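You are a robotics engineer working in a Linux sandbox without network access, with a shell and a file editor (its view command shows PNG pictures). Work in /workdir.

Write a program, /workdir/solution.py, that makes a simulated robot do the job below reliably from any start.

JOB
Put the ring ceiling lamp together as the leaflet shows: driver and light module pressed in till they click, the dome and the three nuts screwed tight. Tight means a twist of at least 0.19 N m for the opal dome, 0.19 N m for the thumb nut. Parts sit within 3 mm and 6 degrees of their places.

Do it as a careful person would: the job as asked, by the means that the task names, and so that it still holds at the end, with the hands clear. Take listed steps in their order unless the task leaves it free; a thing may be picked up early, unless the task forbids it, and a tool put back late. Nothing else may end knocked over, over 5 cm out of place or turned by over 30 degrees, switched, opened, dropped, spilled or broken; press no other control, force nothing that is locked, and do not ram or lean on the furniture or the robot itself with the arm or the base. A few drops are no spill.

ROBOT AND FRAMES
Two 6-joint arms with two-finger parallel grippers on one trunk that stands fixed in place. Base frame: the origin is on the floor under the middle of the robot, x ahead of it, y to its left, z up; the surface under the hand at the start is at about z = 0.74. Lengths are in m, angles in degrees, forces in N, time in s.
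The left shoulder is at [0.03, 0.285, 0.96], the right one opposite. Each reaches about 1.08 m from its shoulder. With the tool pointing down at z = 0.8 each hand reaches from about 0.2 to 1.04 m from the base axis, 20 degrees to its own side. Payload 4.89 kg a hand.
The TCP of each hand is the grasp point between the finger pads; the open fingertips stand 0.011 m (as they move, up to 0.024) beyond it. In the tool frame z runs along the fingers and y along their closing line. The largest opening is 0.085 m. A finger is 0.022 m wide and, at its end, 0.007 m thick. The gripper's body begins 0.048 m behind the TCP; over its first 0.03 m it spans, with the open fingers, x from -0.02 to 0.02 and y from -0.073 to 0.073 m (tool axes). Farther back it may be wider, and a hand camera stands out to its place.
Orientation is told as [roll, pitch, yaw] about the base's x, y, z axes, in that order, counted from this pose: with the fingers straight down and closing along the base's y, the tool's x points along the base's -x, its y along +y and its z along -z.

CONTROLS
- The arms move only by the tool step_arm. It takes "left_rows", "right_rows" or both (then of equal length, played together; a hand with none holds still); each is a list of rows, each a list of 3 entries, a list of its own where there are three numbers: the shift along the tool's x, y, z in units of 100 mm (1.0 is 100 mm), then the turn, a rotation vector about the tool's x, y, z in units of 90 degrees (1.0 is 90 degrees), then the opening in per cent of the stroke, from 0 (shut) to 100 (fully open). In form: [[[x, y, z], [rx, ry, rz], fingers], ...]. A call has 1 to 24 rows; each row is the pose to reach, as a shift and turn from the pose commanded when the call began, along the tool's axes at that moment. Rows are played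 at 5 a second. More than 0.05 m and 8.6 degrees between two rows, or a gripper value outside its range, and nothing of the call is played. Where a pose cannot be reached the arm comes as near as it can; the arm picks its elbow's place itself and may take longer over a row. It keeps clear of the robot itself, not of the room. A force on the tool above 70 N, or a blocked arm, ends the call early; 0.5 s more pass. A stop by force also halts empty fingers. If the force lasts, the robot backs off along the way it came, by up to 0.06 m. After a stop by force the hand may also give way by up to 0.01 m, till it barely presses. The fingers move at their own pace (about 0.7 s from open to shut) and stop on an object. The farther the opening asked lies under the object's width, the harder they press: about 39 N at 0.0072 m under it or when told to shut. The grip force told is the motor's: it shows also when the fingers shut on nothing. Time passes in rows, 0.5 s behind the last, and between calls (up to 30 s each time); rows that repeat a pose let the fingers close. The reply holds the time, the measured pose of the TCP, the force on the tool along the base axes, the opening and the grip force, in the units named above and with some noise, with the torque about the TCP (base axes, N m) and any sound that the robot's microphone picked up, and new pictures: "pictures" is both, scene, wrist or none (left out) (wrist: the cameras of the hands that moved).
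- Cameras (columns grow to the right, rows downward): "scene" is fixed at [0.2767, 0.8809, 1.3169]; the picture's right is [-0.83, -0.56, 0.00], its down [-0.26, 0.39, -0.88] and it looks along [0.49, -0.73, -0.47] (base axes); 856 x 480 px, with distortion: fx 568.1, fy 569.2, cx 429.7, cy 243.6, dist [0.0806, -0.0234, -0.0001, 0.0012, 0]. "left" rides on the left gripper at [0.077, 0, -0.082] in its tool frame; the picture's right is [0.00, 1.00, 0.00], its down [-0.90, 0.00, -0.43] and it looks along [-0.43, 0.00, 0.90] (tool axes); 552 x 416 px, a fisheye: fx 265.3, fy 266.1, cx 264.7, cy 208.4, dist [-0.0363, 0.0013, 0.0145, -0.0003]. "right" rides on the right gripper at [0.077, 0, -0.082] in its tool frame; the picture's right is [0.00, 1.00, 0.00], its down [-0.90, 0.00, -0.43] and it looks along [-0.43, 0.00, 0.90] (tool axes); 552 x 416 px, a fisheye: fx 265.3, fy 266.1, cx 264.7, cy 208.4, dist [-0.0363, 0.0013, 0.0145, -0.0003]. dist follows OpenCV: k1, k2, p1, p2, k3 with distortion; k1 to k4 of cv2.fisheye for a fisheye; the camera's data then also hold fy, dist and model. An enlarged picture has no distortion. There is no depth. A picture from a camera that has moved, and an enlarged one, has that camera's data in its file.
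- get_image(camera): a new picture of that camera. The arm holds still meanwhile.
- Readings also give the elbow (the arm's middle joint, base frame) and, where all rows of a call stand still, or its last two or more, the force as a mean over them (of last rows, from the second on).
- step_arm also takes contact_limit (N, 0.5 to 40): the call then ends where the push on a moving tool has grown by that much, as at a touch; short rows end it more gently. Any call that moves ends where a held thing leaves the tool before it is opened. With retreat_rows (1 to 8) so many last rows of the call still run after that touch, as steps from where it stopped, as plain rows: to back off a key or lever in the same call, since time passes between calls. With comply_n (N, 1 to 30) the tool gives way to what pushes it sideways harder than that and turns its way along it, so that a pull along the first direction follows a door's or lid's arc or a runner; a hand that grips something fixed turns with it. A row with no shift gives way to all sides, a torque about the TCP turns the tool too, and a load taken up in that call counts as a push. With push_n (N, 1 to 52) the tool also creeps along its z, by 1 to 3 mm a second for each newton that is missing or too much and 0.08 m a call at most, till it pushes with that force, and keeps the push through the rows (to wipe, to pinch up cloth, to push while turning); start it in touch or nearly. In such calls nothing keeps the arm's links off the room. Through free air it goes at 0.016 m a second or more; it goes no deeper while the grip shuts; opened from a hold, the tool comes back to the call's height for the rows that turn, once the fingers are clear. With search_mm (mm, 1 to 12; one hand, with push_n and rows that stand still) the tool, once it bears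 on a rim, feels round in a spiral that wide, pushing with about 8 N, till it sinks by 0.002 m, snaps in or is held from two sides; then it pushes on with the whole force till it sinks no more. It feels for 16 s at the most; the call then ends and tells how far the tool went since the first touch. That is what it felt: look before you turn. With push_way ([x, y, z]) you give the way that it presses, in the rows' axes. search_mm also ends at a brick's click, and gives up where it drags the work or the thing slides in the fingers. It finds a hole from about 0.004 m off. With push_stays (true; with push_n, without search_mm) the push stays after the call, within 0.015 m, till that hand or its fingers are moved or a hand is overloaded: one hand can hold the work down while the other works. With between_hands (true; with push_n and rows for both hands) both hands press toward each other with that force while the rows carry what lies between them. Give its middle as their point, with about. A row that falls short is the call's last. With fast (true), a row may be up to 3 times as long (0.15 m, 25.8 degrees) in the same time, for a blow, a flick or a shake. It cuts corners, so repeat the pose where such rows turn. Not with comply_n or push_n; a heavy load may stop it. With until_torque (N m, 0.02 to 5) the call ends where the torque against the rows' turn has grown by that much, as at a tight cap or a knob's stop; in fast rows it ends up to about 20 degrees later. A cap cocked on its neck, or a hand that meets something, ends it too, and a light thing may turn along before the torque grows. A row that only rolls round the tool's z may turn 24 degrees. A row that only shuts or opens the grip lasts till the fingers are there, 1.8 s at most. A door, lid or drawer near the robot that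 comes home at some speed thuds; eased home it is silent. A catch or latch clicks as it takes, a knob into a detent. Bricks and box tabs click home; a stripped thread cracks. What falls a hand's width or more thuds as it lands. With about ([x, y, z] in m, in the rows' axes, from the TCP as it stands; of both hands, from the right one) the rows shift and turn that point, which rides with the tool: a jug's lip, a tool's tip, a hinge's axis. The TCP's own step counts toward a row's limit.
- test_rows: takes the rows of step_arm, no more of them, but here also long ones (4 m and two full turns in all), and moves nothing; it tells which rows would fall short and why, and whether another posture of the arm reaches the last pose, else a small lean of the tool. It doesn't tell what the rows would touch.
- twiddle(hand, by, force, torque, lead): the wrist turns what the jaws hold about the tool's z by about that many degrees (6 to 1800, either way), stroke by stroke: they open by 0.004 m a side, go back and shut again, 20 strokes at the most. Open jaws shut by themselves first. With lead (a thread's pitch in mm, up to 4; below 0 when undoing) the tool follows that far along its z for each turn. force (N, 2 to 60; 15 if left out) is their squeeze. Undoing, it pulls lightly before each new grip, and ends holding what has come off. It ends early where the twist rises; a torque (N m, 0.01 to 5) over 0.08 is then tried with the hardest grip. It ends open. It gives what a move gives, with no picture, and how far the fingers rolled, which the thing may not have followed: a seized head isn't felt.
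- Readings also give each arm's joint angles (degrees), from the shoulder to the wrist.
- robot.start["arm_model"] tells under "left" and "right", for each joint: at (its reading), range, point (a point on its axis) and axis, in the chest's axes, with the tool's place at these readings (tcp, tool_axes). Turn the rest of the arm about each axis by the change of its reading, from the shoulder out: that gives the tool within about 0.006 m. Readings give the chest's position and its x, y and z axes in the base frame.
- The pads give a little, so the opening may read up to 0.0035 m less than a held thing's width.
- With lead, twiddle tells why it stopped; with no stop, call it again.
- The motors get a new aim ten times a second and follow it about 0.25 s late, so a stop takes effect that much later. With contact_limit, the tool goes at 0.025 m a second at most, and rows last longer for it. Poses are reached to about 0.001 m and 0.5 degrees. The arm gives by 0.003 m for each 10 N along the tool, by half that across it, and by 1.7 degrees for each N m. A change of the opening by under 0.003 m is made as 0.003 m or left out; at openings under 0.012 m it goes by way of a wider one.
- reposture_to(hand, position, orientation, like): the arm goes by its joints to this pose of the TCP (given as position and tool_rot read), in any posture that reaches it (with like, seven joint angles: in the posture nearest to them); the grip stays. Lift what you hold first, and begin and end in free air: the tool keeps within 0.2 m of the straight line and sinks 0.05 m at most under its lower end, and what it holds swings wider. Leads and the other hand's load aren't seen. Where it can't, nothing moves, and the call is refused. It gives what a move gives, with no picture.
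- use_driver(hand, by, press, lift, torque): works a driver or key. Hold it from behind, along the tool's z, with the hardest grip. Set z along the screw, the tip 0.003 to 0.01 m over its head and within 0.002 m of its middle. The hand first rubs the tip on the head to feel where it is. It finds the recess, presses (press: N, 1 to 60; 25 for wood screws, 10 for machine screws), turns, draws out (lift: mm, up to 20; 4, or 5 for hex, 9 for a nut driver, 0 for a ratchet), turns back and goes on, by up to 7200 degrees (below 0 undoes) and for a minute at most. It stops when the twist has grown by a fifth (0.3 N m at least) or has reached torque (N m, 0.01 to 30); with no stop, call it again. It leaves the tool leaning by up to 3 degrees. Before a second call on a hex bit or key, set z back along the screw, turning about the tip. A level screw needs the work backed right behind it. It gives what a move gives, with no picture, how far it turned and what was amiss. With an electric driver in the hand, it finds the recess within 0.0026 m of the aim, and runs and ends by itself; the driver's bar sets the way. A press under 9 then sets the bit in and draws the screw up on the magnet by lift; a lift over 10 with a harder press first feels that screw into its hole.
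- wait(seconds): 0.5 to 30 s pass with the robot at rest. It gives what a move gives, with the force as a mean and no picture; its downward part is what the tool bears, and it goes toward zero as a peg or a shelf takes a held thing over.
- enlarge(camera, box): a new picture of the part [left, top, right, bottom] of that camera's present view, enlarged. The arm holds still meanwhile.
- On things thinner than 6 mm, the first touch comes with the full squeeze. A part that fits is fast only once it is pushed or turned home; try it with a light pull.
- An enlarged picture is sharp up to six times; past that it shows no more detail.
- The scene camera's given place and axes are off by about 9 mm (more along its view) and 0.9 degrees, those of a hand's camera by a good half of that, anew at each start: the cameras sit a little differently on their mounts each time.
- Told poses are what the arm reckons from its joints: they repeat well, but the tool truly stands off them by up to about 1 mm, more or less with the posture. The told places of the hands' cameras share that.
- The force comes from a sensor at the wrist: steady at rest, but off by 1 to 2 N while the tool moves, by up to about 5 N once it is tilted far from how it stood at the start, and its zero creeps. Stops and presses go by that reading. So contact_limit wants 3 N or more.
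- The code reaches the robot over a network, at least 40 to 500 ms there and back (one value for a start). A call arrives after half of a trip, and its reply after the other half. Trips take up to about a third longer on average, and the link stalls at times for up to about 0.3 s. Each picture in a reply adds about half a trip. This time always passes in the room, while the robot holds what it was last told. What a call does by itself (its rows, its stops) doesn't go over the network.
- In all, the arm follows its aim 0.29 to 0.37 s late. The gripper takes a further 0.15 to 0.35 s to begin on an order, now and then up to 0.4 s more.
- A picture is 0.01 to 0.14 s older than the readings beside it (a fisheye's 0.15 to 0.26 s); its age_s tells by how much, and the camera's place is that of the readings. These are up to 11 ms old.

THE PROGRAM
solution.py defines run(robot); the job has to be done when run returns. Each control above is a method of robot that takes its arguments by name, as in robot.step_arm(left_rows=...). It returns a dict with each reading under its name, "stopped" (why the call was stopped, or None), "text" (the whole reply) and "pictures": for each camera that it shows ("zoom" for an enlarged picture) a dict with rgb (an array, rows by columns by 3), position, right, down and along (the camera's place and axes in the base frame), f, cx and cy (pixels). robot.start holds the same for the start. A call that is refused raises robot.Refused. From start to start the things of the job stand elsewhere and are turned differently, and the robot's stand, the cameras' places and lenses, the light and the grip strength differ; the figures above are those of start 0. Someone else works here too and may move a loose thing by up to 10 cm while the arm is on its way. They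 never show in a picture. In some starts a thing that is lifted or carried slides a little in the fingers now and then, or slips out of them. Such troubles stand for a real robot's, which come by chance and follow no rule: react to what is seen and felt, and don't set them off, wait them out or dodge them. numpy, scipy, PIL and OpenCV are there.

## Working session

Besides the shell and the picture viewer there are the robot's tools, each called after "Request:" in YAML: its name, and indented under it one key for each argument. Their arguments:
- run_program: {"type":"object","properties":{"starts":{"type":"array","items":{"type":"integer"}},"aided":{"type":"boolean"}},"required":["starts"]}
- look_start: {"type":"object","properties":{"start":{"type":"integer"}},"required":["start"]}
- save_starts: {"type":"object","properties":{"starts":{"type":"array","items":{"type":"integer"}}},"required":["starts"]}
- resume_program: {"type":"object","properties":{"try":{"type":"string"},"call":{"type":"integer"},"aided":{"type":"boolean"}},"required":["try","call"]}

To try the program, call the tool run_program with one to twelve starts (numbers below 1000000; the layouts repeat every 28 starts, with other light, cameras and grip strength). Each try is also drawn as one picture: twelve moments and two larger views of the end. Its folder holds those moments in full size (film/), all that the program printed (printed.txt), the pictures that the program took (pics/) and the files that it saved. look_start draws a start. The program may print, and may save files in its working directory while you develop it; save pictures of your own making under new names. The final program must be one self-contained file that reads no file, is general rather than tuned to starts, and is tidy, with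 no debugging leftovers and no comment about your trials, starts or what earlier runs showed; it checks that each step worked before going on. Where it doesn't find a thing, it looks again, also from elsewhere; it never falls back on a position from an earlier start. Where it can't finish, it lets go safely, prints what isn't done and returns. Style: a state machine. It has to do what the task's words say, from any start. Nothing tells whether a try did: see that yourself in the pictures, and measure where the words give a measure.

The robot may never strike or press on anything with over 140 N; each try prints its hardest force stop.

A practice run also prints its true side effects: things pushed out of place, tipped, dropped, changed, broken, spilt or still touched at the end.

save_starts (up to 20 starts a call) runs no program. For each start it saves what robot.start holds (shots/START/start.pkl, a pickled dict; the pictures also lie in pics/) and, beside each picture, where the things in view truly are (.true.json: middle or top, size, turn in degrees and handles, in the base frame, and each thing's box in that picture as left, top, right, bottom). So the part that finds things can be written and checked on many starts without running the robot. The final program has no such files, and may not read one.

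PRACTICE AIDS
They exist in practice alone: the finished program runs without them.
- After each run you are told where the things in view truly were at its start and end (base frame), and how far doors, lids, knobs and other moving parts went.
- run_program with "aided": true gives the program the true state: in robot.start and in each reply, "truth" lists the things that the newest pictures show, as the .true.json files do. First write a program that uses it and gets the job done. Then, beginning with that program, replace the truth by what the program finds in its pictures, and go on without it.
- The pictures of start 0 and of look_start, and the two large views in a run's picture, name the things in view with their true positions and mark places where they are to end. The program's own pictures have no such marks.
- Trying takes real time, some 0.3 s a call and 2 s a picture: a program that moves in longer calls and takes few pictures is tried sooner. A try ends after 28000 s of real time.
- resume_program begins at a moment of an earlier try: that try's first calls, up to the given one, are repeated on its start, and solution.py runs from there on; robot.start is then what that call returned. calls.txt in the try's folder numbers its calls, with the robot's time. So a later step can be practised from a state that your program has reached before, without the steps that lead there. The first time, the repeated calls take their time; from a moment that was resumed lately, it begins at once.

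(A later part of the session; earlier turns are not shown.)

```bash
        return State.INSPECT if self.bench.lamp else State.SURVEY

    def finish(self):
        if self.held:
            if not self.placed:
                self.set_down()
            if self.held:
                self.let_go(self.thing.shape.slack)
        for hand in (self.hand, self.left, self.right):
            self.park(hand)
        return State.END


def run(robot):
    Job(robot).run()
E
cat > dev/trace.py <<'E'

# ---- development only: tracing, overlays, checkpoints ----
import pickle,json,os,time,traceback,zlib
_LOG=open('log.txt','w'); _S=dict(n=0,calls=0,clock=0,job=None,state='',views=[])
def log(*a): print(*a,file=_LOG,flush=True)
def P(pose): return '(%s l%s y%.1f)'%(' '.join('%.1f'%x for x in pose.p*1000),','.join('%.1f'%x for x in lean_of(pose.R[:,2]*np.sign(pose.R[2,2]))[:2]),(pose if pose.R[2,2]>0 else Pose(R=pose.R@DOWN)).yaw)
def F(f): return '%s %s sh %.2f n %d'%(f.shape.name,P(f.pose),f.share,f.count)
def draw(view,fits,others=()):
    im=view.rgb[:,:,::-1].astype(np.uint8).copy()
    for f in fits:
        p,n,s,px,ok=view.match(f.shape,f.pose,others,.0008)
        if len(p):
            for u,g in zip(view.project(p),ok&(np.abs(s)<np.maximum(.9*px,.0004))): cv2.circle(im,tuple((u*16).astype(int)),14,(0,255,0) if g else (0,0,255),-1,cv2.LINE_AA,4)
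    return im
def _traced(fn,others_at):
    def g(view,shape,*a,**k):
        f=fn(view,shape,*a,**k); _S['n']+=1
        others=a[others_at] if others_at is not None and len(a)>others_at else ()
        extra=' held '+P(view.tool.inverse()@f.pose) if fn.__name__=='spot_held' else ''
        log('     f%03d pic%s %s %s%s'%(_S['n'],getattr(view,'call','?'),fn.__name__,F(f),extra))
        cv2.imwrite('f%03d.jpg'%_S['n'],draw(view,[f],others)); return f
    return g
class Spy:
    def __init__(self,robot,start=None,calls=0):
        self._r=robot; _S['calls']=calls; self.Refused=robot.Refused; self.start=start or robot.start
    def __getattr__(self,k):
        fn=getattr(self._r,k)
        def g(**kw):
            _S['calls']+=1
            try: r=fn(**kw)
            except self._r.Refused as e: log('     REFUSED',k,e); raise
            _S['clock']=r.get('clock',_S['clock'])
            if 'truth' in r: _S['truth']=r['truth']
            if k=='step_arm':
                h='left' if 'left_rows' in kw else 'right'; opts={a:b for a,b in kw.items() if not a.endswith('_rows')}
                heard=[l for l in r['text'].split('\n') if 'heard' in l]
                if r['stopped'] or heard or 'push_n' in opts or 'until_torque' in opts:
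                    log('     c%d %s %s p%s F%s T%s w%.1f g%.0f %s %s'%(_S['calls'],h[0],opts,(np.array(r[h+'_position'])*1000).round(1).tolist(),r[h+'_force'],r[h+'_torque'],r[h+'_opening']*1000,r[h+'_gripper_force'],(r['stopped'] or '')[:150].replace('the commanded pose now lies on the row\'s line, as far along as the tool got','').replace('the force on the tool changed by as much as was asked','CONTACT'),heard or ''))
            return r
        return g
def _install():
    global spot,spot_held,calibrate
    spot=_traced(spot,2); spot_held=_traced(spot_held,None)
    cal=calibrate
    def calibrate(views,shape,pose,mount):
        m,f=cal(views,shape,pose,mount); d=Pose(CAMERA_AT,CAMERA_AXES).inverse()@m
        log('     cal',(d.p*1000).round(1),turn_of(d.R).round(2),F(f))
        for v in views: _S['n']+=1; cv2.imwrite('f%03d.jpg'%_S['n'],draw(v,[f]))
        return m,f
    view=Hand.view
    def hview(self,points=None):
        v=view(self,points); v.call=_S['calls']
        _S['views'].append(dict(call=v.call,hand=self.name,state=_S['state'],focal=v.focal,centre=v.centre,fisheye=v.fisheye,tool=(v.tool.p,v.tool.R),camera=(v.camera.p,v.camera.R),opening=v.opening,truth=_S.get('truth')))
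        return v
    Hand.view=hview
    fl=Job.find_lamp
    def find_lamp(self,view,reach,steps):
        p=fl(self,view,reach,steps); log('     lamp',p and P(p)); return p
    Job.find_lamp=find_lamp
    plan=Bench.plan
    def bplan(self,*a):
        g=plan(self,*a); log('     grasp',g and (g.hand.name,P(g.pose),g.width,g.final,'roll %.0f stretch %.3f'%(g.hand.roll(g.pose),g.hand.stretch(g.pose)))); return g
    Bench.plan=bplan
    enter=Job.enter
    def jenter(self,state):
        _S['state']=state.name; h=self.hand
        if state in(State.CHOOSE,State.INSPECT,State.ALIGN,State.RECOVER,State.LOOK) or (state is State.TURN and self.turned==0):
            r=self.robot; self.robot=self.left.robot=self.right.robot=None
            try: _S.setdefault('cp',{})[_S['calls']]=zlib.compress(pickle.dumps((state.name,_freeze(self))),1)
            finally: self.robot=self.left.robot=self.right.robot=r
        log('c%d t%.0f cpu%.0f %s %s%s w%.1f'%(_S['calls'],_S['clock'],time.process_time()-_S['cpu'],state.name,STEPS[self.done].shape.name if self.done<len(STEPS) else '',' turned %.0f'%self.turned if self.turned else '',h.opening*1000)+(' [%s %s%s]'%(self.thing.shape.name,P(self.thing.pose),' aside'*self.aside) if state is State.LOOK else ''))
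        nxt=enter(self,state); _S.setdefault('trail',[]).append((state.name,self.done))
        if state is State.SURVEY: log('     things',' '.join('%s(%.0f,%.0f q%.1f)'%(t.shape.name,*(t.pose.p[:2]*1000),t.quality) for t in self.bench.things))
        return nxt
    Job.enter=jenter
_SH=dict(CANOPY=CANOPY,DRIVER=DRIVER,PLATE=PLATE,MODULE=MODULE,DOME=DOME,SLEEVE=SLEEVE,NUT=NUT,SMALL_RING=SMALL_RING,LARGE_RING=LARGE_RING)
def _freeze(o,memo=None):
    memo={} if memo is None else memo
    if isinstance(o,Lamp): return ('@lamp',len(o.parts)-1)
    if isinstance(o,Shape): return ('@shape',[k for k,v in _SH.items() if v is o][0])
    if isinstance(o,collections.Counter): return ('@visits',{k.name:v for k,v in o.items()})
    if isinstance(o,(Job,Hand,Bench,Thing,Grasp,Pose)):
        if id(o) in memo: return ('@ref',id(o))
        memo[id(o)]=1; return ('@obj',id(o),type(o).__name__,{k:_freeze(v,memo) for k,v in o.__dict__.items() if k not in('reply','robot')})
    if isinstance(o,list): return [_freeze(x,memo) for x in o]
    if isinstance(o,np.ndarray) and o.ndim==2 and o.shape[0]>100 and o.dtype!=bool: return o.astype(np.float16)
    return o
def _thaw(o,memo):
    if isinstance(o,tuple) and o and isinstance(o[0],str) and o[0][0]=='@':
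        if o[0]=='@lamp': return Lamp(STEPS[:o[1]])
        if o[0]=='@shape': return _SH[o[1]]
        if o[0]=='@visits': return collections.Counter({State[k]:v for k,v in o[1].items() if k in State.__members__})
        if o[0]=='@ref': return memo[o[1]]
        x=memo[o[1]]=object.__new__(globals()[o[2]]); x.__dict__.update({k:_thaw(v,memo) for k,v in o[3].items()}); return x
    if isinstance(o,list): return [_thaw(x,memo) for x in o]
    if isinstance(o,np.ndarray) and o.dtype==np.float16: return o.astype(float)
    return o
def run(robot):
    _install(); _S['cpu']=time.process_time()
    try:
        if robot.start['clock']>0:
            folder,call=open('/workdir/resume.txt').read().split(); call=int(call)
            start=dict(pickle.load(open('/workdir/runs/%s/start.pkl'%folder,'rb'))); start.update({k:v for k,v in robot.start.items() if k!='pictures'})
            pickle.dump(start,open('start.pkl','wb'))
            spy=Spy(robot,start,call); name,frozen=pickle.loads(zlib.decompress(pickle.load(open('/workdir/runs/%s/cp.pkl'%folder,'rb'))[call]))
            fresh=Job(spy); job=_thaw(frozen,{})
            for a,b in((job,fresh),(job.left,fresh.left),(job.right,fresh.right),(job.bench,fresh.bench)):
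                for k,v in b.__dict__.items(): a.__dict__.setdefault(k,v)
            if 'hook' in globals(): name=hook(job,name) or name
            job.run(State[name])
        else:
            pickle.dump(dict(robot.start),open('start.pkl','wb'))
            job=Job(Spy(robot))
            if 'hook' in globals(): hook(job,'SURVEY')
            job.run()
        c=collections.Counter(s for s,_ in _S['trail'])
        print('done %d t%.0f cpu%.0f'%(job.done,_S['clock'],time.process_time()-_S['cpu']),' '.join('%s%d'%(k[:6].lower(),v) for k,v in c.items()))
    except Exception:
        log(traceback.format_exc()); print(traceback.format_exc()[-600:])
    finally:
        pickle.dump(_S.get('cp'),open('cp.pkl','wb')); pickle.dump(_S['views'],open('views.pkl','wb'))
E
python3 - <<'E'
s=open('/workdir/src/g_job.py').read()
s=s.replace('''    def run(self):
        state = State.SURVEY
''','''    def run(self, state=State.SURVEY):
''')
open('/workdir/src/g_job.py','w').write(s)
E
./build.sh dev/trace.py; rm -f log.txt; head -20 runs/015_start0/calls.txt | cut -c1-150
```

```text
1 3.8 s step_arm
2 6.5 s step_arm
3 7.6 s wait
4 7.7 s get_image
5 10.7 s step_arm
6 11.8 s wait
7 11.9 s get_image
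8 15.1 s step_arm
9 16.2 s wait
10 16.2 s get_image
11 19.1 s step_arm
12 20.1 s wait
13 20.2 s get_image
14 23.0 s step_arm
15 24.1 s wait
16 24.2 s get_image
17 24.3 s enlarge
18 26.9 s step_arm
19 28.0 s wait
20 28.1 s get_image
```

Request:
run_program:
  starts: [3,0,5]
  aided: true

```text
start 3: the program ran to its end; ended at 1190 s after 762 calls; force stops 0; side effects: none; picture: runs/016_start3/film.png
truly, at the start (base frame, m): lamp canopy middle [0.677, 0.142, 0.796], turned -86.0 degrees; cover plate middle [0.847, 0.341, 0.748], turned -93.0 degrees; small light ring middle [0.595, 0.546, 0.754], turned -67.0 degrees; large light ring middle [0.717, -0.311, 0.754], turned 168.0 degrees; spacer sleeve middle [0.509, 0.385, 0.753], turned 99.0 degrees; spacer sleeve middle [0.622, -0.05, 0.753], turned -118.0 degrees; spacer sleeve middle [0.667, 0.281, 0.753], turned 61.0 degrees; lamp driver middle [0.498, 0.289, 0.75], turned 139.0 degrees; light module middle [0.843, 0.183, 0.752], turned -4.0 degrees; opal dome middle [0.833, -0.022, 0.76], turned -125.0 degrees; thumb nut middle [0.606, 0.341, 0.749], turned 164.0 degrees; thumb nut middle [0.899, 0.167, 0.749], turned -149.0 degrees; thumb nut middle [0.908, -0.033, 0.749], turned 117.0 degrees
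truly, at the end (base frame, m): lamp canopy middle [0.677, 0.142, 0.796], turned -86.0 degrees; cover plate middle [0.677, 0.141, 0.776], turned -85.0 degrees; small light ring middle [0.676, 0.142, 0.786], turned -86.0 degrees; large light ring middle [0.677, 0.142, 0.834], turned 154.0 degrees; spacer sleeve middle [0.64, 0.196, 0.807], turned 28.0 degrees; spacer sleeve middle [0.648, 0.082, 0.807], turned -24.0 degrees; spacer sleeve middle [0.743, 0.146, 0.807], turned 72.0 degrees; opal dome middle [0.677, 0.142, 0.793], turned -141.0 degrees; thumb nut middle [0.743, 0.147, 0.851], turned -6.0 degrees; thumb nut middle [0.648, 0.083, 0.851], turned 5.0 degrees; thumb nut middle [0.64, 0.197, 0.851], turned -102.0 degrees
done 12 t1190 cpu25 survey1 calibr2 choose15 look14 pick14 align14 lower14 press2 releas12 inspec12 turn27 regrip27 tighte4 set_do2 finish1

start 0: the program ran to its end; ended at 305 s after 168 calls; force stops 0; side effects: none; picture: runs/016_start0/film.png
truly, at the start (base frame, m): lamp canopy middle [0.858, 0.103, 0.796], turned -90.0 degrees; cover plate middle [1.029, 0.33, 0.748], turned -92.0 degrees; small light ring middle [0.761, 0.463, 0.754], turned -18.0 degrees; large light ring middle [0.888, -0.315, 0.754], turned -59.0 degrees; spacer sleeve middle [0.875, 0.309, 0.753], turned -87.0 degrees; spacer sleeve middle [0.702, 0.079, 0.753], turned 159.0 degrees; spacer sleeve middle [0.628, 0.109, 0.753], turned -168.0 degrees; lamp driver middle [0.625, 0.191, 0.75], turned -15.0 degrees; light module middle [0.826, -0.041, 0.752], turned 120.0 degrees; opal dome middle [1.035, -0.047, 0.76], turned -82.0 degrees; thumb nut middle [0.626, -0.026, 0.749], turned -127.0 degrees; thumb nut middle [0.816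, -0.105, 0.749], turned 85.0 degrees; thumb nut middle [0.67, 0.035, 0.749], turned 85.0 degrees
truly, at the end (base frame, m): lamp canopy middle [0.837, 0.128, 0.796], turned -73.0 degrees; cover plate middle [1.029, 0.33, 0.748], turned -92.0 degrees; small light ring middle [0.761, 0.463, 0.754], turned -18.0 degrees; large light ring middle [0.888, -0.315, 0.754], turned -59.0 degrees; spacer sleeve middle [0.875, 0.309, 0.753], turned -87.0 degrees; spacer sleeve middle [0.702, 0.079, 0.753], turned 159.0 degrees; spacer sleeve middle [0.628, 0.109, 0.753], turned -168.0 degrees; lamp driver middle [0.837, 0.128, 0.757], turned -73.0 degrees; light module middle [0.826, -0.041, 0.752], turned 120.0 degrees; opal dome middle [1.035, -0.047, 0.76], turned -82.0 degrees; thumb nut middle [0.626, -0.026, 0.749], turned -127.0 degrees; thumb nut middle [0.816, -0.105, 0.749], turned 85.0 degrees; thumb nut middle [0.67, 0.035, 0.749], turned 85.0 degrees
Not done: driver, cover plate, light module, dome, small ring, sleeve, sleeve, sleeve, large ring, nut, nut, nut
done 0 t305 cpu14 survey2 calibr3 choose2 draw_l1 inspec5 press4 look1 pick1 align1 lower1 finish1

start 5: the program ran to its end; ended at 1249 s after 862 calls; force stops 0; side effects: none; picture: runs/016_start5/film.png
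truly, at the start (base frame, m): lamp canopy middle [0.784, 0.029, 0.796], turned -93.0 degrees; cover plate middle [0.934, 0.255, 0.748], turned -97.0 degrees; small light ring middle [0.843, 0.395, 0.754], turned -103.0 degrees; large light ring middle [0.832, -0.356, 0.754], turned 35.0 degrees; spacer sleeve middle [0.643, -0.085, 0.753], turned 85.0 degrees; spacer sleeve middle [0.584, -0.021, 0.753], turned 116.0 degrees; spacer sleeve middle [0.835, -0.089, 0.753], turned -65.0 degrees; lamp driver middle [0.737, 0.159, 0.75], turned -5.0 degrees; light module middle [0.577, -0.079, 0.752], turned -25.0 degrees; opal dome middle [0.951, 0.057, 0.76], turned 43.0 degrees; thumb nut middle [0.799, -0.135, 0.749], turned 77.0 degrees; thumb nut middle [0.954, -0.136, 0.749], turned 23.0 degrees; thumb nut middle [0.904, -0.082, 0.749], turned 165.0 degrees
truly, at the end (base frame, m): lamp canopy middle [0.784, 0.029, 0.796], turned -93.0 degrees; cover plate middle [0.54, 0.18, 0.748], turned -93.0 degrees; small light ring middle [0.88, 0.46, 0.754], turned -115.0 degrees; large light ring middle [0.832, -0.356, 0.754], turned 35.0 degrees; spacer sleeve middle [0.643, -0.085, 0.753], turned 85.0 degrees; spacer sleeve middle [0.584, -0.021, 0.753], turned 116.0 degrees; spacer sleeve middle [0.835, -0.089, 0.753], turned -65.0 degrees; lamp driver middle [0.784, 0.029, 0.756], turned 87.0 degrees; light module middle [0.577, -0.079, 0.752], turned -25.0 degrees; opal dome middle [0.951, 0.057, 0.76], turned 43.0 degrees; thumb nut middle [0.799, -0.135, 0.749], turned 77.0 degrees; thumb nut middle [0.954, -0.136, 0.749], turned 23.0 degrees; thumb nut middle [0.904, -0.082, 0.749], turned 165.0 degrees
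Not done: cover plate, light module, dome, small ring, sleeve, sleeve, sleeve, large ring, nut, nut, nut
done 1 t1249 cpu46 survey2 calibr2 choose31 look31 pick31 align20 lower3 press1 releas1 inspec2 set_do28 recove1 finish1
```

```bash
cd /workdir && cut -c1-200 runs/016_start0/log.txt | head -70; echo; grep -n -A45 "LOOK cover" runs/016_start5/log.txt | head -90 | cut -c1-170
```

```text
c0 t0 cpu0 SURVEY driver w85.1
     things driver(633,186 q0.3) cover plate(1031,332 q1.4) small ring(762,458 q1.5) sleeve(878,306 q0.2) canopy(857,100 q1.5) large ring(899,-323 q1.3) driver(652,-490 q-1.0) light module(830,-47 q0.
c13 t22 cpu3 CALIBRATE driver w85.1
     f001 pic16 spot canopy (861.8 99.9 735.8 l-0.6,-0.4 y-88.8) sh 0.81 n 335
     cal [ 2.3  1.6 -6.3] [ 0.43 -0.15  0.82] canopy (858.0 103.5 739.9 l0.0,-0.1 y-89.4) sh 0.82 n 989
c23 t40 cpu5 CALIBRATE driver w85.1
     f005 pic27 spot large ring (890.7 -316.7 737.0 l1.0,1.2 y58.0) sh 0.44 n 252
c27 t50 cpu5 SURVEY driver w85.1
     things small ring(762,458 q1.5) nut(624,-31 q0.4) sleeve(622,101 q0.3) nut(666,30 q0.4) light module(828,-43 q0.4) driver(1119,177 q-0.5) sleeve(701,79 q0.4) driver(626,191 q0.4) driver(689,416 q
c56 t104 cpu10 CALIBRATE driver w85.1
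     f006 pic59 spot large ring (892.3 -318.3 732.2 l0.1,0.6 y59.8) sh 0.64 n 252
     cal [  1.7   4.7 -10.3] [-0.01  0.39  0.17] large ring (889.0 -315.4 741.6 l-0.0,0.1 y60.6) sh 0.82 n 692
c66 t120 cpu10 CHOOSE driver w85.1
c66 t120 cpu10 DRAW_LAMP driver w85.1
c73 t140 cpu10 INSPECT driver w39.9
     f010 pic78 spot lamp (852.2 109.3 739.9 l0.0,-0.0 y-89.6) sh 0.08 n 333
     lamp None
     f011 pic79 spot lamp (836.4 128.1 739.8 l-0.0,-0.0 y-72.8) sh 0.81 n 335
     lamp (836.2 128.3 739.9 l0.0,0.0 y-72.9)
     f012 pic82 spot lamp (837.0 128.5 739.9 l0.0,-0.0 y-72.8) sh 0.88 n 332
     lamp (837.0 128.4 739.9 l0.0,0.0 y-72.7)
     f013 pic82 spot driver (838.5 128.9 740.4 l0.0,0.1 y-72.9) sh 0.80 n 59
c82 t152 cpu12 PRESS driver w85.1
     c88 l {'push_n': 25} p[837.0, 128.2, 768.8] F[-8.1, 2.3, 25.7] T[0.07, 0.12, 0.03] w0.0 g29  
     c89 l {'push_n': 35} p[837.1, 128.2, 768.8] F[-10.7, 3.3, 35.1] T[0.08, 0.25, 0.03] w0.0 g29  
c91 t173 cpu12 INSPECT driver w0.0
     f014 pic95 spot lamp (836.9 128.5 739.9 l0.0,-0.0 y-72.9) sh 0.78 n 311
     lamp (836.9 128.5 739.9 l0.0,0.0 y-72.9)
     f015 pic95 spot driver (836.8 130.9 744.9 l-0.1,0.0 y-72.9) sh 0.68 n 47
c95 t177 cpu12 PRESS driver w85.1
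     c101 l {'push_n': 25} p[836.8, 129.0, 768.8] F[-7.8, 2.6, 25.5] T[0.03, 0.21, 0.0] w0.0 g30  
     c102 l {'push_n': 35} p[836.9, 129.0, 768.8] F[-10.5, 3.4, 35.1] T[0.05, 0.3, 0.03] w0.0 g29  
c104 t198 cpu12 INSPECT driver w0.0
     f016 pic108 spot lamp (837.0 128.7 739.9 l0.0,-0.0 y-72.9) sh 0.76 n 311
     lamp (836.9 128.7 739.9 l0.0,0.0 y-72.9)
     f017 pic108 spot driver (836.8 131.1 745.0 l-0.1,0.0 y-72.9) sh 0.72 n 47
c108 t202 cpu12 PRESS driver w85.1
     c114 l {'push_n': 25} p[837.1, 129.0, 768.8] F[-8.0, 2.3, 25.7] T[0.05, 0.23, 0.0] w0.0 g29  
     c115 l {'push_n': 35} p[837.1, 129.0, 768.8] F[-10.7, 3.3, 35.1] T[0.05, 0.32, 0.01] w0.0 g29  
c117 t223 cpu12 INSPECT driver w0.0
     f018 pic121 spot lamp (836.9 128.8 739.9 l-0.0,-0.0 y-72.9) sh 0.77 n 312
     lamp (836.8 128.8 739.9 l0.0,0.0 y-72.9)
     f019 pic121 spot driver (836.7 131.2 745.0 l-0.1,0.0 y-72.9) sh 0.72 n 47
c121 t227 cpu12 PRESS driver w85.1
     c127 l {'push_n': 25} p[837.2, 128.8, 768.7] F[-7.5, 2.6, 25.8] T[0.02, 0.24, 0.0] w0.0 g29  
     c128 l {'push_n': 35} p[837.2, 128.8, 768.7] F[-10.5, 3.6, 35.3] T[0.01, 0.3, 0.01] w0.0 g29  
c130 t248 cpu12 INSPECT driver w0.0
     f020 pic134 spot lamp (836.9 128.7 739.9 l-0.0,-0.0 y-72.9) sh 0.80 n 312
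     lamp (836.8 128.8 739.9 l0.0,0.0 y-72.9)
     f021 pic134 spot driver (836.6 131.3 745.4 l-0.1,0.0 y-72.8) sh 0.70 n 47
c134 t252 cpu12 CHOOSE driver w85.1
c134 t252 cpu12 LOOK driver w85.1 [driver (625.5 191.1 739.9 l0.0,0.0 y165.0)]
     f022 pic138 spot driver (624.4 191.0 740.4 l-0.0,0.0 y165.5) sh 0.98 n 90
     f023 pic138 spot light module (614.1 197.0 739.8 l0.0,0.0 y-0.7) sh 0.22 n 116
     f024 pic138 spot dome (621.1 183.2 739.9 l-0.0,0.0 y-0.6) sh 0.22 n 90
c138 t256 cpu13 PICK driver w85.1
     grasp ('left', '(624.4 191.0 766.6 l0.0,-0.0 y75.5)', 0.066, True, 'roll 86 stretch 0.498')
     f025 pic141 spot driver (624.5 190.9 740.7 l-0.0,0.0 y165.6) sh 1.00 n 90
     f026 pic150 spot_held driver (624.4 190.8 785.5 l-0.5,0.2 y165.7) sh 1.00 n 66 held (0.4 -0.2 26.2 l0.2,0.3 y-89.8)
c150 t275 cpu14 ALIGN driver w66.1
     f027 pic153 spot_held driver (835.6 128.4 883.5 l-0.1,0.2 y107.1) sh 0.98 n 66 held (0.5 -0.2 26.2 l0.1,0.6 y-89.9)
     f028 pic154 spot lamp (836.9 128.3 739.8 l0.0,-0.0 y-73.1) sh 0.83 n 235
     lamp (836.9 128.3 739.9 l0.0,0.0 y-73.2)
c154 t280 cpu14 LOWER driver w66.1
     f029 pic160 spot_held driver (836.7 128.7 756.9 l0.2,-0.5 y107.1) sh 0.94 n 66 held (0.4 -0.2 26.1 l0.2,0.3 y-90.0)
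     c164 l {'contact_limit': 5} p[837.0, 128.8, 773.9] F[-0.3, 0.3, 1.4] T[-0.01, -0.03, 0.01] w66.1 g38 stopped in row 7 (left hand): CONTACT; the commanded pose now lies on the row's line, as far a
c164 t296 cpu14 FINISH driver w66.1

33:c74 t123 cpu7 LOOK cover plate w85.1 [small ring (852.8 397.0 740.0 l0.0,0.0 y0.0) aside]
34-     f019 pic77 spot small ring (842.6 394.3 740.0 l-0.0,0.0 y16.9) sh 0.85 n 215
35-c77 t128 cpu8 PICK cover plate w85.1
36-     grasp ('left', '(767.2 451.4 772.3 l0.0,-0.0 y52.9)', 0.011, False, 'roll 40 stretch 0.599')
37-     f020 pic80 spot small ring (843.8 394.2 739.5 l-0.0,0.0 y16.8) sh 0.82 n 237
38-     f021 pic86 spot_held small ring (843.4 394.2 784.6 l0.2,0.4 y16.2) sh 0.90 n 145 held (0.9 -94.8 32.8 l-0.2,0.1 y36.9)
39-c86 t141 cpu8 SET_DOWN cover plate w10.4
40-     f022 pic89 spot_held small ring (820.0 400.3 760.6 l0.2,0.1 y16.1) sh 0.91 n 145 held (0.9 -94.8 33.0 l-0.3,0.1 y37.0)
41-     c92 l {'contact_limit': 4} p[745.1, 457.6, 772.6] F[-0.2, -0.6, 1.8] T[0.08, 0.08, -0.04] w10.4 g32 stopped in row 10 (left hand): CONTACT; the commanded pose now
42-c94 t153 cpu8 CHOOSE cover plate w26.8
43:c94 t153 cpu8 LOOK cover plate w26.8 [small ring (820.0 400.0 740.5 l0.0,-0.0 y16.2) aside]
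44-     f023 pic98 spot small ring (819.0 399.7 740.0 l-0.0,0.0 y16.2) sh 0.87 n 217
45-c98 t159 cpu9 PICK cover plate w84.8
46-     grasp ('left', '(744.2 457.7 772.3 l0.0,-0.0 y52.2)', 0.011, False, 'roll 38 stretch 0.576')
47-     f024 pic101 spot small ring (820.2 399.6 739.5 l-0.0,0.0 y16.2) sh 0.82 n 237
48-     f025 pic110 spot_held small ring (819.1 398.2 784.7 l0.1,0.2 y14.8) sh 0.90 n 144 held (0.3 -94.9 32.2 l-0.1,-0.4 y37.2)
49-c110 t175 cpu9 SET_DOWN cover plate w10.1
50-     f026 pic113 spot_held small ring (819.1 400.4 759.4 l0.1,0.3 y14.7) sh 0.90 n 144 held (0.3 -94.8 32.3 l-0.2,-0.3 y37.3)
51-     c116 l {'contact_limit': 4} p[745.5, 459.5, 772.4] F[1.1, 0.5, -1.3] T[0.02, 0.27, 0.0] w10.1 g32 stopped in row 8 (left hand): CONTACT; the commanded pose now li
52-c118 t186 cpu9 CHOOSE cover plate w26.5
53:c118 t186 cpu9 LOOK cover plate w26.5 [small ring (820.0 400.0 740.5 l-0.0,0.0 y14.8) aside]
54-     f027 pic122 spot small ring (819.2 400.9 740.0 l-0.0,0.0 y15.4) sh 0.88 n 216
55-c122 t192 cpu10 PICK cover plate w85.1
56-     grasp ('left', '(745.3 460.0 772.3 l0.0,-0.0 y51.4)', 0.011, False, 'roll 37 stretch 0.577')
57-     f028 pic125 spot small ring (820.3 400.8 739.6 l-0.0,0.0 y15.3) sh 0.82 n 237
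58-     f029 pic134 spot_held small ring (819.6 399.7 784.6 l0.1,0.3 y14.3) sh 0.92 n 144 held (0.5 -94.8 32.0 l-0.2,-0.4 y37.1)
59-c134 t208 cpu10 SET_DOWN cover plate w10.4
60-     f030 pic137 spot_held small ring (820.4 400.2 760.0 l0.1,0.1 y14.2) sh 0.91 n 144 held (0.5 -94.8 32.1 l-0.3,-0.4 y37.1)
61-     c140 l {'contact_limit': 4} p[747.3, 459.8, 771.9] F[1.2, 0.8, -1.4] T[-0.03, 0.31, -0.02] w10.4 g32 stopped in row 8 (left hand): CONTACT; the commanded pose now
62-c142 t220 cpu10 CHOOSE cover plate w26.8
63:c142 t220 cpu10 LOOK cover plate w26.8 [small ring (820.0 400.0 740.5 l0.0,0.0 y14.3) aside]
64-     f031 pic146 spot small ring (819.4 399.4 739.9 l-0.0,0.0 y14.1) sh 0.88 n 216
65-c146 t225 cpu11 PICK cover plate w85.1
66-     grasp ('left', '(746.8 460.0 772.3 l0.0,-0.0 y50.1)', 0.011, False, 'roll 36 stretch 0.579')
67-     f032 pic149 spot small ring (820.9 399.1 739.5 l-0.0,0.0 y14.2) sh 0.84 n 236
68-     f033 pic155 spot_held small ring (820.0 398.0 784.6 l0.1,0.3 y13.1) sh 0.91 n 144 held (1.1 -94.8 32.0 l-0.3,0.1 y36.9)
69-c155 t239 cpu12 SET_DOWN cover plate w10.4
70-     f034 pic158 spot_held small ring (819.5 399.6 760.5 l-0.0,-0.0 y13.0) sh 0.90 n 144 held (1.1 -94.8 32.1 l-0.3,0.2 y37.0)
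71-     c161 l {'contact_limit': 4} p[747.9, 461.5, 771.8] F[0.2, -0.3, -1.0] T[0.15, 0.17, 0.0] w10.4 g32 stopped in row 8 (left hand): CONTACT; the commanded pose now l
72-c163 t251 cpu12 CHOOSE cover plate w26.8
73:c163 t251 cpu12 LOOK cover plate w26.8 [small ring (820.0 400.0 740.5 l0.0,-0.0 y13.2) aside]
74-     f035 pic167 spot small ring (818.7 399.4 740.0 l-0.0,0.0 y13.1) sh 0.88 n 215
75-c167 t256 cpu12 PICK cover plate w84.8
76-     grasp ('left', '(747.3 461.4 772.3 l0.0,-0.0 y49.1)', 0.011, False, 'roll 35 stretch 0.579')
77-     f036 pic170 spot small ring (820.2 399.4 739.5 l-0.0,0.0 y13.1) sh 0.84 n 237
78-     f037 pic176 spot_held small ring (819.6 398.5 784.0 l0.2,0.2 y12.1) sh 0.90 n 145 held (0.9 -94.8 32.5 l-0.2,-0.1 y36.9)
79-c176 t270 cpu13 SET_DOWN cover plate w10.4
80-     f038 pic179 spot_held small ring (819.7 400.3 759.8 l0.1,0.1 y12.0) sh 0.91 n 145 held (0.9 -94.8 32.6 l-0.3,-0.0 y37.0)
81-     c182 l {'contact_limit': 4} p[749.2, 462.7, 772.6] F[0.1, 0.0, -0.7] T[0.05, 0.07, -0.01] w10.4 g31 stopped in row 8 (left hand): CONTACT; the commanded pose now 
82-c184 t282 cpu13 CHOOSE cover plate w26.8
83:c184 t282 cpu13 LOOK cover plate w26.8 [small ring (820.0 400.0 740.5 l-0.0,0.0 y12.1) aside]
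84-     f039 pic188 spot small ring (818.7 399.5 739.9 l-0.0,0.0 y12.1) sh 0.89 n 216
85-c188 t287 cpu14 PICK cover plate w85.1
86-     grasp ('left', '(748.3 462.7 772.3 l0.0,-0.0 y48.1)', 0.011, False, 'roll 34 stretch 0.580')
87-     f040 pic191 spot small ring (819.8 399.5 739.5 l-0.0,0.0 y12.1) sh 0.81 n 235
88-     f041 pic199 spot_held small ring (818.8 399.2 784.7 l0.3,0.5 y11.5) sh 0.90 n 145 held (0.9 -94.8 32.3 l-0.2,0.1 y36.9)
89-c199 t303 cpu14 SET_DOWN cover plate w10.4
90-     f042 pic202 spot_held small ring (819.3 399.9 760.5 l-0.0,-0.1 y11.4) sh 0.90 n 145 held (1.0 -94.8 32.5 l-0.3,0.1 y36.9)
91-     c205 l {'contact_limit': 4} p[749.5, 463.8, 772.0] F[-0.2, 0.4, -1.5] T[0.04, 0.09, 0.0] w10.4 g32 stopped in row 8 (left hand): CONTACT; the commanded pose now l
92-c207 t314 cpu14 CHOOSE cover plate w26.8
93:c207 t314 cpu14 LOOK cover plate w26.8 [small ring (820.0 400.0 740.5 l0.0,0.0 y11.5) aside]
94-     f043 pic211 spot small ring (818.5 399.5 740.0 l-0.0,0.0 y11.5) sh 0.87 n 215
95-c211 t320 cpu15 PICK cover plate w85.1
96-     grasp ('left', '(748.8 463.4 772.3 l0.0,-0.0 y47.5)', 0.011, False, 'roll 33 stretch 0.581')
97-     f044 pic214 spot small ring (819.7 399.4 739.6 l-0.0,0.0 y11.5) sh 0.83 n 236
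98-     f045 pic220 spot_held small ring (818.8 399.1 784.8 l0.1,0.2 y10.8) sh 0.90 n 145 held (0.8 -94.8 32.2 l-0.2,-0.0 y36.9)
99-c220 t334 cpu15 SET_DOWN cover plate w10.4
100-     f046 pic223 spot_held small ring (820.1 400.1 760.0 l-0.1,0.2 y10.8) sh 0.91 n 145 held (0.9 -94.8 32.3 l-0.3,0.0 y37.0)
101-     c226 l {'contact_limit': 4} p[750.7, 464.6, 772.3] F[0.5, 0.2, -1.2] T[0.06, 0.15, 0.02] w10.4 g32 stopped in row 8 (left hand): CONTACT; the commanded pose now 
102-c228 t346 cpu15 CHOOSE cover plate w26.8
103:c228 t346 cpu15 LOOK cover plate w26.8 [small ring (820.0 400.0 740.5 l-0.0,0.0 y10.8) aside]
104-     f047 pic232 spot small ring (818.5 399.5 740.0 l-0.0,0.0 y10.8) sh 0.85 n 215
105-c232 t351 cpu16 PICK cover plate w85.1
106-     grasp ('left', '(749.5 464.2 772.3 l0.0,-0.0 y46.8)', 0.011, False, 'roll 33 stretch 0.582')
107-     f048 pic235 spot small ring (819.5 399.6 739.6 l-0.0,0.0 y10.8) sh 0.83 n 236
108-     f049 pic244 spot_held small ring (818.3 399.1 783.9 l0.2,0.3 y9.8) sh 0.90 n 145 held (0.8 -94.8 33.1 l-0.2,0.1 y37.0)
109-c244 t368 cpu17 SET_DOWN cover plate w10.4
110-     f050 pic247 spot_held small ring (820.2 399.8 761.0 l-0.3,0.3 y9.7) sh 0.91 n 146 held (0.8 -94.8 33.2 l-0.3,0.2 y37.1)
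111-     c250 l {'contact_limit': 4} p[751.6, 465.4, 772.8] F[-0.1, -0.3, 0.7] T[0.19, -0.01, 0.01] w10.4 g32 stopped in row 9 (left hand): CONTACT; the commanded pose no
112-c252 t379 cpu17 CHOOSE cover plate w26.8
113:c252 t379 cpu17 LOOK cover plate w26.8 [small ring (820.0 400.0 740.5 l0.0,0.0 y9.9) aside]
114-     f051 pic256 spot small ring (819.2 399.6 740.0 l-0.0,0.0 y9.9) sh 0.87 n 213
115-c256 t385 cpu18 PICK cover plate w85.1
116-     grasp ('left', '(751.3 465.4 772.3 l0.0,-0.0 y45.9)', 0.011, False, 'roll 32 stretch 0.584')
117-     f052 pic259 spot small ring (820.1 399.4 739.6 l-0.0,0.0 y9.7) sh 0.84 n 236
118-     f053 pic266 spot_held small ring (818.8 398.3 784.6 l0.2,0.3 y8.8) sh 0.91 n 145 held (0.9 -94.8 32.4 l-0.2,0.3 y36.9)
119-c266 t399 cpu18 SET_DOWN cover plate w10.4
120-     f054 pic269 spot_held small ring (819.7 399.7 760.4 l-0.1,0.3 y8.8) sh 0.90 n 146 held (0.9 -94.8 32.6 l-0.3,0.3 y37.0)
121-     c272 l {'contact_limit': 4} p[752.7, 466.7, 772.3] F[-0.1, -0.2, 0.2] T[0.15, 0.01, 0.0] w10.4 g32 stopped in row 9 (left hand): CONTACT; the commanded pose now 
122-c274 t411 cpu18 CHOOSE cover plate w26.8
```

```bash
cd /workdir && grep -A28 -m1 "ALIGN cover" runs/016_start5/log.txt | cut -c1-170; echo ...; grep -v "^     f" runs/016_start5/log.txt | tail -12 | cut -c1-150; echo; grep -B3 -A12 -m2 "LOWER" runs/016_start3/log.txt | grep -v LOOK | cut -c1-170 | head -5; grep "^c.*LOWER" runs/016_start3/log.txt | tr '\n' ' '
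```

```text
c369 t545 cpu24 ALIGN cover plate w48.8
     f072 pic372 spot_held cover plate (783.0 28.5 883.5 l-0.0,0.1 y27.3) sh 0.87 n 162 held (-0.6 -0.2 26.4 l-0.1,0.1 y-30.2)
c372 t550 cpu24 LOWER cover plate w48.8
     f073 pic376 spot_held cover plate (782.6 28.8 857.0 l-0.1,-0.1 y27.2) sh 0.92 n 162 held (-0.6 -0.3 26.3 l-0.0,-0.1 y-30.1)
     c381 l {'contact_limit': 5} p[782.3, 29.8, 864.9] F[0.8, 0.4, -1.5] T[-0.09, 0.06, -0.01] w48.8 g32 stopped in row 5 (left hand): CONTACT; the commanded pose now lie
c382 t563 cpu24 ALIGN cover plate w48.8
     f074 pic385 spot_held cover plate (782.5 29.6 883.9 l-0.0,0.2 y27.3) sh 0.91 n 162 held (-0.5 -0.2 26.3 l-0.1,0.1 y-30.1)
c385 t565 cpu24 LOWER cover plate w48.8
     f075 pic389 spot_held cover plate (782.9 29.5 857.1 l-0.0,0.2 y26.9) sh 0.88 n 162 held (-0.5 -0.3 26.3 l-0.1,0.1 y-30.2)
     c394 l {'contact_limit': 5} p[783.2, 29.4, 861.4] F[1.3, 0.8, -2.7] T[-0.11, 0.12, -0.01] w48.8 g31 stopped in row 6 (left hand): CONTACT; the commanded pose now lie
c395 t578 cpu24 ALIGN cover plate w48.8
     f076 pic398 spot_held cover plate (781.5 29.9 884.9 l0.1,6.2 y27.4) sh 0.87 n 166 held (0.3 -0.3 26.3 l0.2,6.4 y-30.2)
c398 t580 cpu24 SET_DOWN cover plate w48.8
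     f077 pic401 spot_held cover plate (540.2 180.1 760.9 l0.2,0.1 y27.3) sh 0.75 n 166 held (0.3 -0.3 26.3 l0.2,6.5 y-30.2)
     c404 l {'contact_limit': 4} p[537.8, 180.2, 767.0] F[0.4, 0.7, -2.1] T[-0.08, 0.05, -0.01] w48.8 g32 stopped in row 7 (left hand): CONTACT; the commanded pose now li
c406 t592 cpu24 CHOOSE cover plate w65.5
c406 t592 cpu24 LOOK cover plate w65.5 [cover plate (540.0 180.0 740.5 l0.0,-0.0 y27.5)]
     f078 pic411 spot cover plate (539.5 179.8 740.1 l0.0,0.0 y27.2) sh 1.00 n 198
c411 t598 cpu25 PICK cover plate w85.1
     grasp ('left', '(539.5 179.8 766.6 l0.0,-0.0 y-2.8)', 0.0492, True, 'roll 10 stretch 0.424')
     f079 pic414 spot cover plate (539.8 179.5 739.7 l0.0,0.0 y27.2) sh 1.00 n 189
     f080 pic424 spot_held cover plate (539.9 179.1 785.3 l0.0,0.2 y27.2) sh 0.90 n 160 held (-1.0 -0.3 25.9 l0.2,-0.0 y-30.0)
c424 t615 cpu25 ALIGN cover plate w48.8
     f081 pic427 spot_held cover plate (782.3 29.0 884.2 l0.0,0.2 y27.3) sh 0.89 n 160 held (-1.0 -0.3 25.9 l0.1,-0.1 y-30.1)
c427 t620 cpu26 SET_DOWN cover plate w48.8
     f082 pic430 spot_held cover plate (539.2 180.8 760.7 l0.0,0.3 y27.1) sh 0.81 n 159 held (-1.0 -0.3 25.9 l0.1,0.0 y-29.9)
     c433 l {'contact_limit': 4} p[538.8, 181.1, 766.8] F[0.2, 0.9, -1.9] T[-0.13, 0.01, 0.01] w48.8 g31 stopped in row 7 (left hand): CONTACT; the commanded pose now lie
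c435 t632 cpu26 CHOOSE cover plate w65.5
c435 t632 cpu26 LOOK cover plate w65.5 [cover plate (540.0 180.0 740.5 l-0.0,0.0 y27.3)]
...
     grasp ('left', '(539.2 179.9 766.6 l0.0,-0.0 y-2.4)', 0.0492, True, 'roll 11 stretch 0.423')
c821 t1188 cpu45 ALIGN cover plate w48.8
c824 t1192 cpu45 SET_DOWN cover plate w48.8
     c830 l {'contact_limit': 4} p[539.2, 180.0, 767.0] F[0.2, 0.6, -2.6] T[-0.1, 0.02, 0.01] w48.8 g32 stopped in row 8 (left hand): CONTACT; the com
c832 t1205 cpu45 CHOOSE cover plate w65.5
c832 t1205 cpu45 LOOK cover plate w65.5 [cover plate (540.0 180.0 740.5 l-0.0,0.0 y27.4)]
c836 t1210 cpu45 PICK cover plate w85.1
     grasp ('left', '(539.5 179.7 766.6 l0.0,-0.0 y-2.6)', 0.0492, True, 'roll 10 stretch 0.424')
c849 t1226 cpu46 ALIGN cover plate w48.8
c852 t1231 cpu46 SET_DOWN cover plate w48.8
     c858 l {'contact_limit': 4} p[539.7, 181.0, 766.9] F[-0.3, 0.0, -1.6] T[-0.01, -0.08, 0.0] w48.8 g31 stopped in row 7 (left hand): CONTACT; the c
c860 t1244 cpu46 FINISH cover plate w65.5

     f014 pic54 spot_held driver (676.6 140.9 885.4 l-0.1,0.3 y93.9) sh 0.97 n 66 held (-0.6 0.1 26.8 l-0.3,0.7 y-90.1)
     f015 pic55 spot lamp (676.7 140.8 742.0 l-0.0,-0.0 y-86.1) sh 0.86 n 244
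     lamp (676.4 141.4 742.0 l0.0,0.0 y-86.0)
c55 t92 cpu6 LOWER driver w65.9
     f016 pic60 spot_held driver (676.7 140.6 759.2 l-0.2,0.3 y93.9) sh 0.95 n 66 held (-0.7 0.1 26.8 l-0.2,0.8 y-90.1)
c55 t92 cpu6 LOWER driver w65.9 c73 t115 cpu7 LOWER driver w65.9 c110 t170 cpu8 LOWER cover plate w48.8 c144 t217 cpu9 LOWER light module w39.1 c184 t272 cpu10 LOWER dome w57.6 c277 t414 cpu13 LOWER small ring w10.8 c312 t462 cpu14 LOWER sleeve w16.3 c344 t506 cpu15 LOWER sleeve w18.1 c377 t552 cpu17 LOWER sleeve w18.1 c415 t616 cpu18 LOWER large ring w10.1 c450 t666 cpu20 LOWER nut w24.9 c583 t884 cpu22 LOWER nut w24.9 c676 t1044 cpu24 LOWER nut w24.9 c691 t1059 cpu24 LOWER nut w24.9 
```

```bash
cd /workdir && for s in 3 5; do grep " cal " runs/016_start$s/log.txt; done; grep "^     lamp" runs/016_start5/log.txt | head -4;  grep "^     lamp" runs/016_start3/log.txt | cut -c10- | tr '\n' ' '; echo; grep -A9 "^c55 t92\|^c676" runs/016_start3/log.txt | cut -c1-140; grep "spot_held" runs/016_start3/log.txt | awk '{print $4,$5,$(NF-8),$(NF-7),$(NF-4),$(NF-3),$(NF-2),$(NF-1)}' | tr '\n' ';'
```

```text
     cal [-2.1  5.2 -1.9] [ 0.02 -0.12 -0.04] canopy (677.0 141.3 742.0 l-0.1,-0.0 y-86.2) sh 0.88 n 962
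     cal [1.5 1.4 4.8] [-0.29 -0.18 -0.05] large ring (717.5 -311.1 740.6 l-0.1,-0.0 y48.7) sh 0.79 n 692
     cal [-0.6 -6.5 -1.7] [-0.1   0.04 -0.48] canopy (783.3 28.9 740.5 l-0.0,0.1 y-92.7) sh 0.89 n 992
     cal [1.9 0.8 6.8] [-0.04 -0.16  0.43] large ring (831.9 -356.8 740.0 l-0.1,0.0 y35.1) sh 0.90 n 692
     lamp (782.7 29.1 740.5 l0.0,0.0 y-92.5)
     lamp (783.1 29.2 740.5 l0.0,0.0 y-92.7)
     lamp (783.1 28.8 740.5 l0.0,0.0 y-92.7)
 (676.4 141.4 742.0 l0.0,0.0 y-86.0)  (676.7 141.0 742.0 l0.0,0.0 y-86.2)  (676.8 141.6 742.0 l0.0,0.0 y-86.2)  (676.9 141.6 742.0 l0.0,0.0 y-86.2)  (676.4 141.2 742.0 l0.0,0.0 y-86.2)  (676.8 141.7 742.0 l0.0,0.0 y-86.2)  (677.3 141.2 742.0 l0.0,0.0 y-86.0)  (676.8 141.6 742.0 l0.0,0.0 y-86.2)  (676.3 140.7 742.0 l0.0,0.0 y-86.1)  (676.8 141.5 742.0 l0.0,0.0 y-86.2)  (676.5 141.4 742.0 l0.0,0.0 y-86.2)  (676.7 141.3 742.0 l0.0,0.0 y-86.2)  (676.3 140.9 742.0 l0.0,0.0 y-86.5)  (676.8 141.5 742.0 l0.0,0.0 y-86.3)  (677.0 141.2 742.0 l0.0,0.0 y-85.9)  (676.9 141.5 742.0 l0.0,0.0 y-86.2)  (676.4 140.8 742.0 l0.0,0.0 y-86.1)  (676.6 141.4 742.0 l0.0,0.0 y-86.1)  (677.4 141.4 742.0 l0.0,0.0 y-86.5)  (677.1 141.1 742.0 l0.0,0.0 y-86.3)  (677.4 141.2 742.0 l0.0,0.0 y-86.5)  (677.0 141.4 742.0 l0.0,0.0 y-86.3)  (677.5 141.3 742.0 l0.0,0.0 y-86.0)  (677.1 141.4 742.0 l0.0,0.0 y-86.2)  (676.6 141.0 742.0 l0.0,0.0 y-86.2) 
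c55 t92 cpu6 LOWER driver w65.9
     f016 pic60 spot_held driver (676.7 140.6 759.2 l-0.2,0.3 y93.9) sh 0.95 n 66 held (-0.7 0.1 26.8 l-0.2,0.8 y-90.1)
     c67 l {'contact_limit': 5} p[675.9, 141.2, 779.5] F[-0.7, 0.7, -1.7] T[0.06, 0.04, 0.04] w65.9 g42 stopped in row 4 (left hand): CONTAC
c69 t113 cpu6 ALIGN driver w65.9
     f017 pic72 spot_held driver (677.5 141.1 884.6 l0.1,0.1 y93.8) sh 0.98 n 66 held (-0.6 0.1 26.9 l-0.2,0.9 y-90.0)
     f018 pic73 spot lamp (676.7 140.9 742.0 l-0.0,-0.0 y-86.2) sh 0.84 n 243
     lamp (676.7 141.0 742.0 l0.0,0.0 y-86.2)
c73 t115 cpu7 LOWER driver w65.9
     f019 pic78 spot_held driver (677.6 141.3 758.9 l0.0,-0.0 y93.7) sh 1.00 n 66 held (-0.6 0.1 26.7 l-0.1,0.8 y-90.0)
     c84 l {'contact_limit': 5} p[676.0, 141.4, 776.3] F[0.2, 0.5, 1.0] T[-0.03, 0.07, 0.02] w65.9 g43 stopped in row 7 (left hand): CONTACT
--
c676 t1044 cpu24 LOWER nut w24.9
     f119 pic680 spot_held nut (648.0 81.9 859.4 l-0.5,-0.3 y169.3) sh 1.00 n 46 held (0.5 0.2 29.1 l-0.2,0.5 y-45.2)
     c686 l {'contact_limit': 5} p[647.3, 82.4, 881.7] F[-0.1, 0.2, -0.3] T[0.05, 0.02, 0.02] w24.9 g43 stopped in row 4 (left hand): CONTAC
c687 t1057 cpu24 ALIGN nut w24.9
     f120 pic690 spot_held nut (647.9 82.3 883.2 l-0.9,0.0 y168.8) sh 0.96 n 46 held (0.5 0.2 29.0 l-0.2,0.5 y-45.2)
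     f121 pic691 spot lamp (677.3 141.2 741.9 l-0.0,0.0 y-86.1) sh 0.70 n 461
     lamp (677.1 141.4 742.0 l0.0,0.0 y-86.2)
c691 t1059 cpu24 LOWER nut w24.9
     f122 pic695 spot_held nut (648.0 82.4 859.4 l-1.0,-0.1 y168.8) sh 0.98 n 46 held (0.5 0.2 29.0 l-0.2,0.7 y-45.3)
     c700 l {'contact_limit': 5} p[647.3, 83.3, 879.6] F[0.1, 0.9, -0.5] T[-0.04, 0.04, 0.01] w24.9 g42 stopped in row 4 (left hand): CONTAC
driver (498.6 1.00 n (-0.8 0.1 26.9 l-0.3,0.6;driver (676.6 0.97 n (-0.6 0.1 26.8 l-0.3,0.7;driver (676.7 0.95 n (-0.7 0.1 26.8 l-0.2,0.8;driver (677.5 0.98 n (-0.6 0.1 26.9 l-0.2,0.9;driver (677.6 1.00 n (-0.6 0.1 26.7 l-0.1,0.8;cover plate 0.93 n (-0.7 -0.1 26.5 l-0.2,0.4;cover plate 0.93 n (-0.7 -0.1 26.5 l-0.2,0.3;cover plate 0.90 n (-0.7 -0.1 26.5 l-0.2,0.4;light module 0.95 n (-0.9 0.1 36.8 l-0.1,-0.6;light module 1.00 n (-0.8 0.1 36.9 l-0.2,-0.6;light module 0.99 n (-0.8 0.1 36.7 l-0.2,-0.6;dome (834.1 0.93 n (-0.7 0.0 35.0 l0.0,-0.3;dome (676.2 1.00 n (-0.7 0.0 35.4 l0.0,-0.4;dome (676.2 1.00 n (-0.6 0.0 35.0 l0.0,-0.4;sleeve (667.0 1.00 n (0.2 0.1 32.3 l0.1,0.3;sleeve (678.3 1.00 n (0.2 0.1 32.2 l0.1,0.4;small ring 0.91 n (-1.6 -94.7 31.5 l0.2,0.0;small ring 0.81 n (-1.6 -94.7 31.6 l-0.0,-0.0;small ring 0.77 n (-1.6 -94.7 31.7 l-0.1,-0.1;sleeve (679.6 1.00 n (1.1 0.1 31.6 l-0.0,0.3;sleeve (743.8 1.00 n (1.0 0.1 31.7 l0.0,0.4;sleeve (744.0 1.00 n (1.2 0.1 31.5 l-0.0,0.4;sleeve (508.7 1.00 n (0.3 0.0 32.0 l0.2,0.6;sleeve (639.6 1.00 n (0.4 0.1 31.8 l0.2,0.6;sleeve (639.5 1.00 n (0.3 0.1 32.0 l0.2,0.7;sleeve (622.0 1.00 n (-0.6 0.1 32.7 l-0.0,0.1;sleeve (647.4 1.00 n (-0.5 0.1 32.5 l-0.1,0.1;sleeve (647.0 1.00 n (-0.5 0.1 32.6 l-0.1,0.2;large ring 0.95 n (-3.4 -124.6 32.8 l-0.2,0.3;large ring 0.83 n (-3.7 -124.5 33.2 l-0.5,0.1;large ring 0.89 n (-3.6 -124.5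 33.5 l-0.5,0.2;nut (606.3 0.96 n (-0.3 0.1 29.2 l0.5,0.3;nut (742.9 1.00 n (-0.0 0.0 28.9 l0.7,0.4;nut (742.9 0.96 n (-0.0 0.0 28.8 l0.6,0.4;nut (908.4 0.89 n (2.2 -0.1 29.0 l-0.1,9.5;nut (760.4 0.89 n (2.0 -0.1 29.2 l-0.1,8.7;nut (760.4 1.00 n (-0.8 0.1 28.7 l0.3,0.3;nut (640.8 1.00 n (-0.7 0.1 28.6 l0.3,0.4;nut (640.8 1.00 n (-0.7 0.1 28.7 l0.3,0.5;nut (899.2 0.96 n (0.2 0.2 29.3 l-0.2,0.1;nut (649.0 0.96 n (0.4 0.2 29.1 l-0.2,0.3;nut (648.0 1.00 n (0.5 0.2 29.1 l-0.2,0.5;nut (647.9 0.96 n (0.5 0.2 29.0 l-0.2,0.5;nut (648.0 0.98 n (0.5 0.2 29.0 l-0.2,0.7;
```

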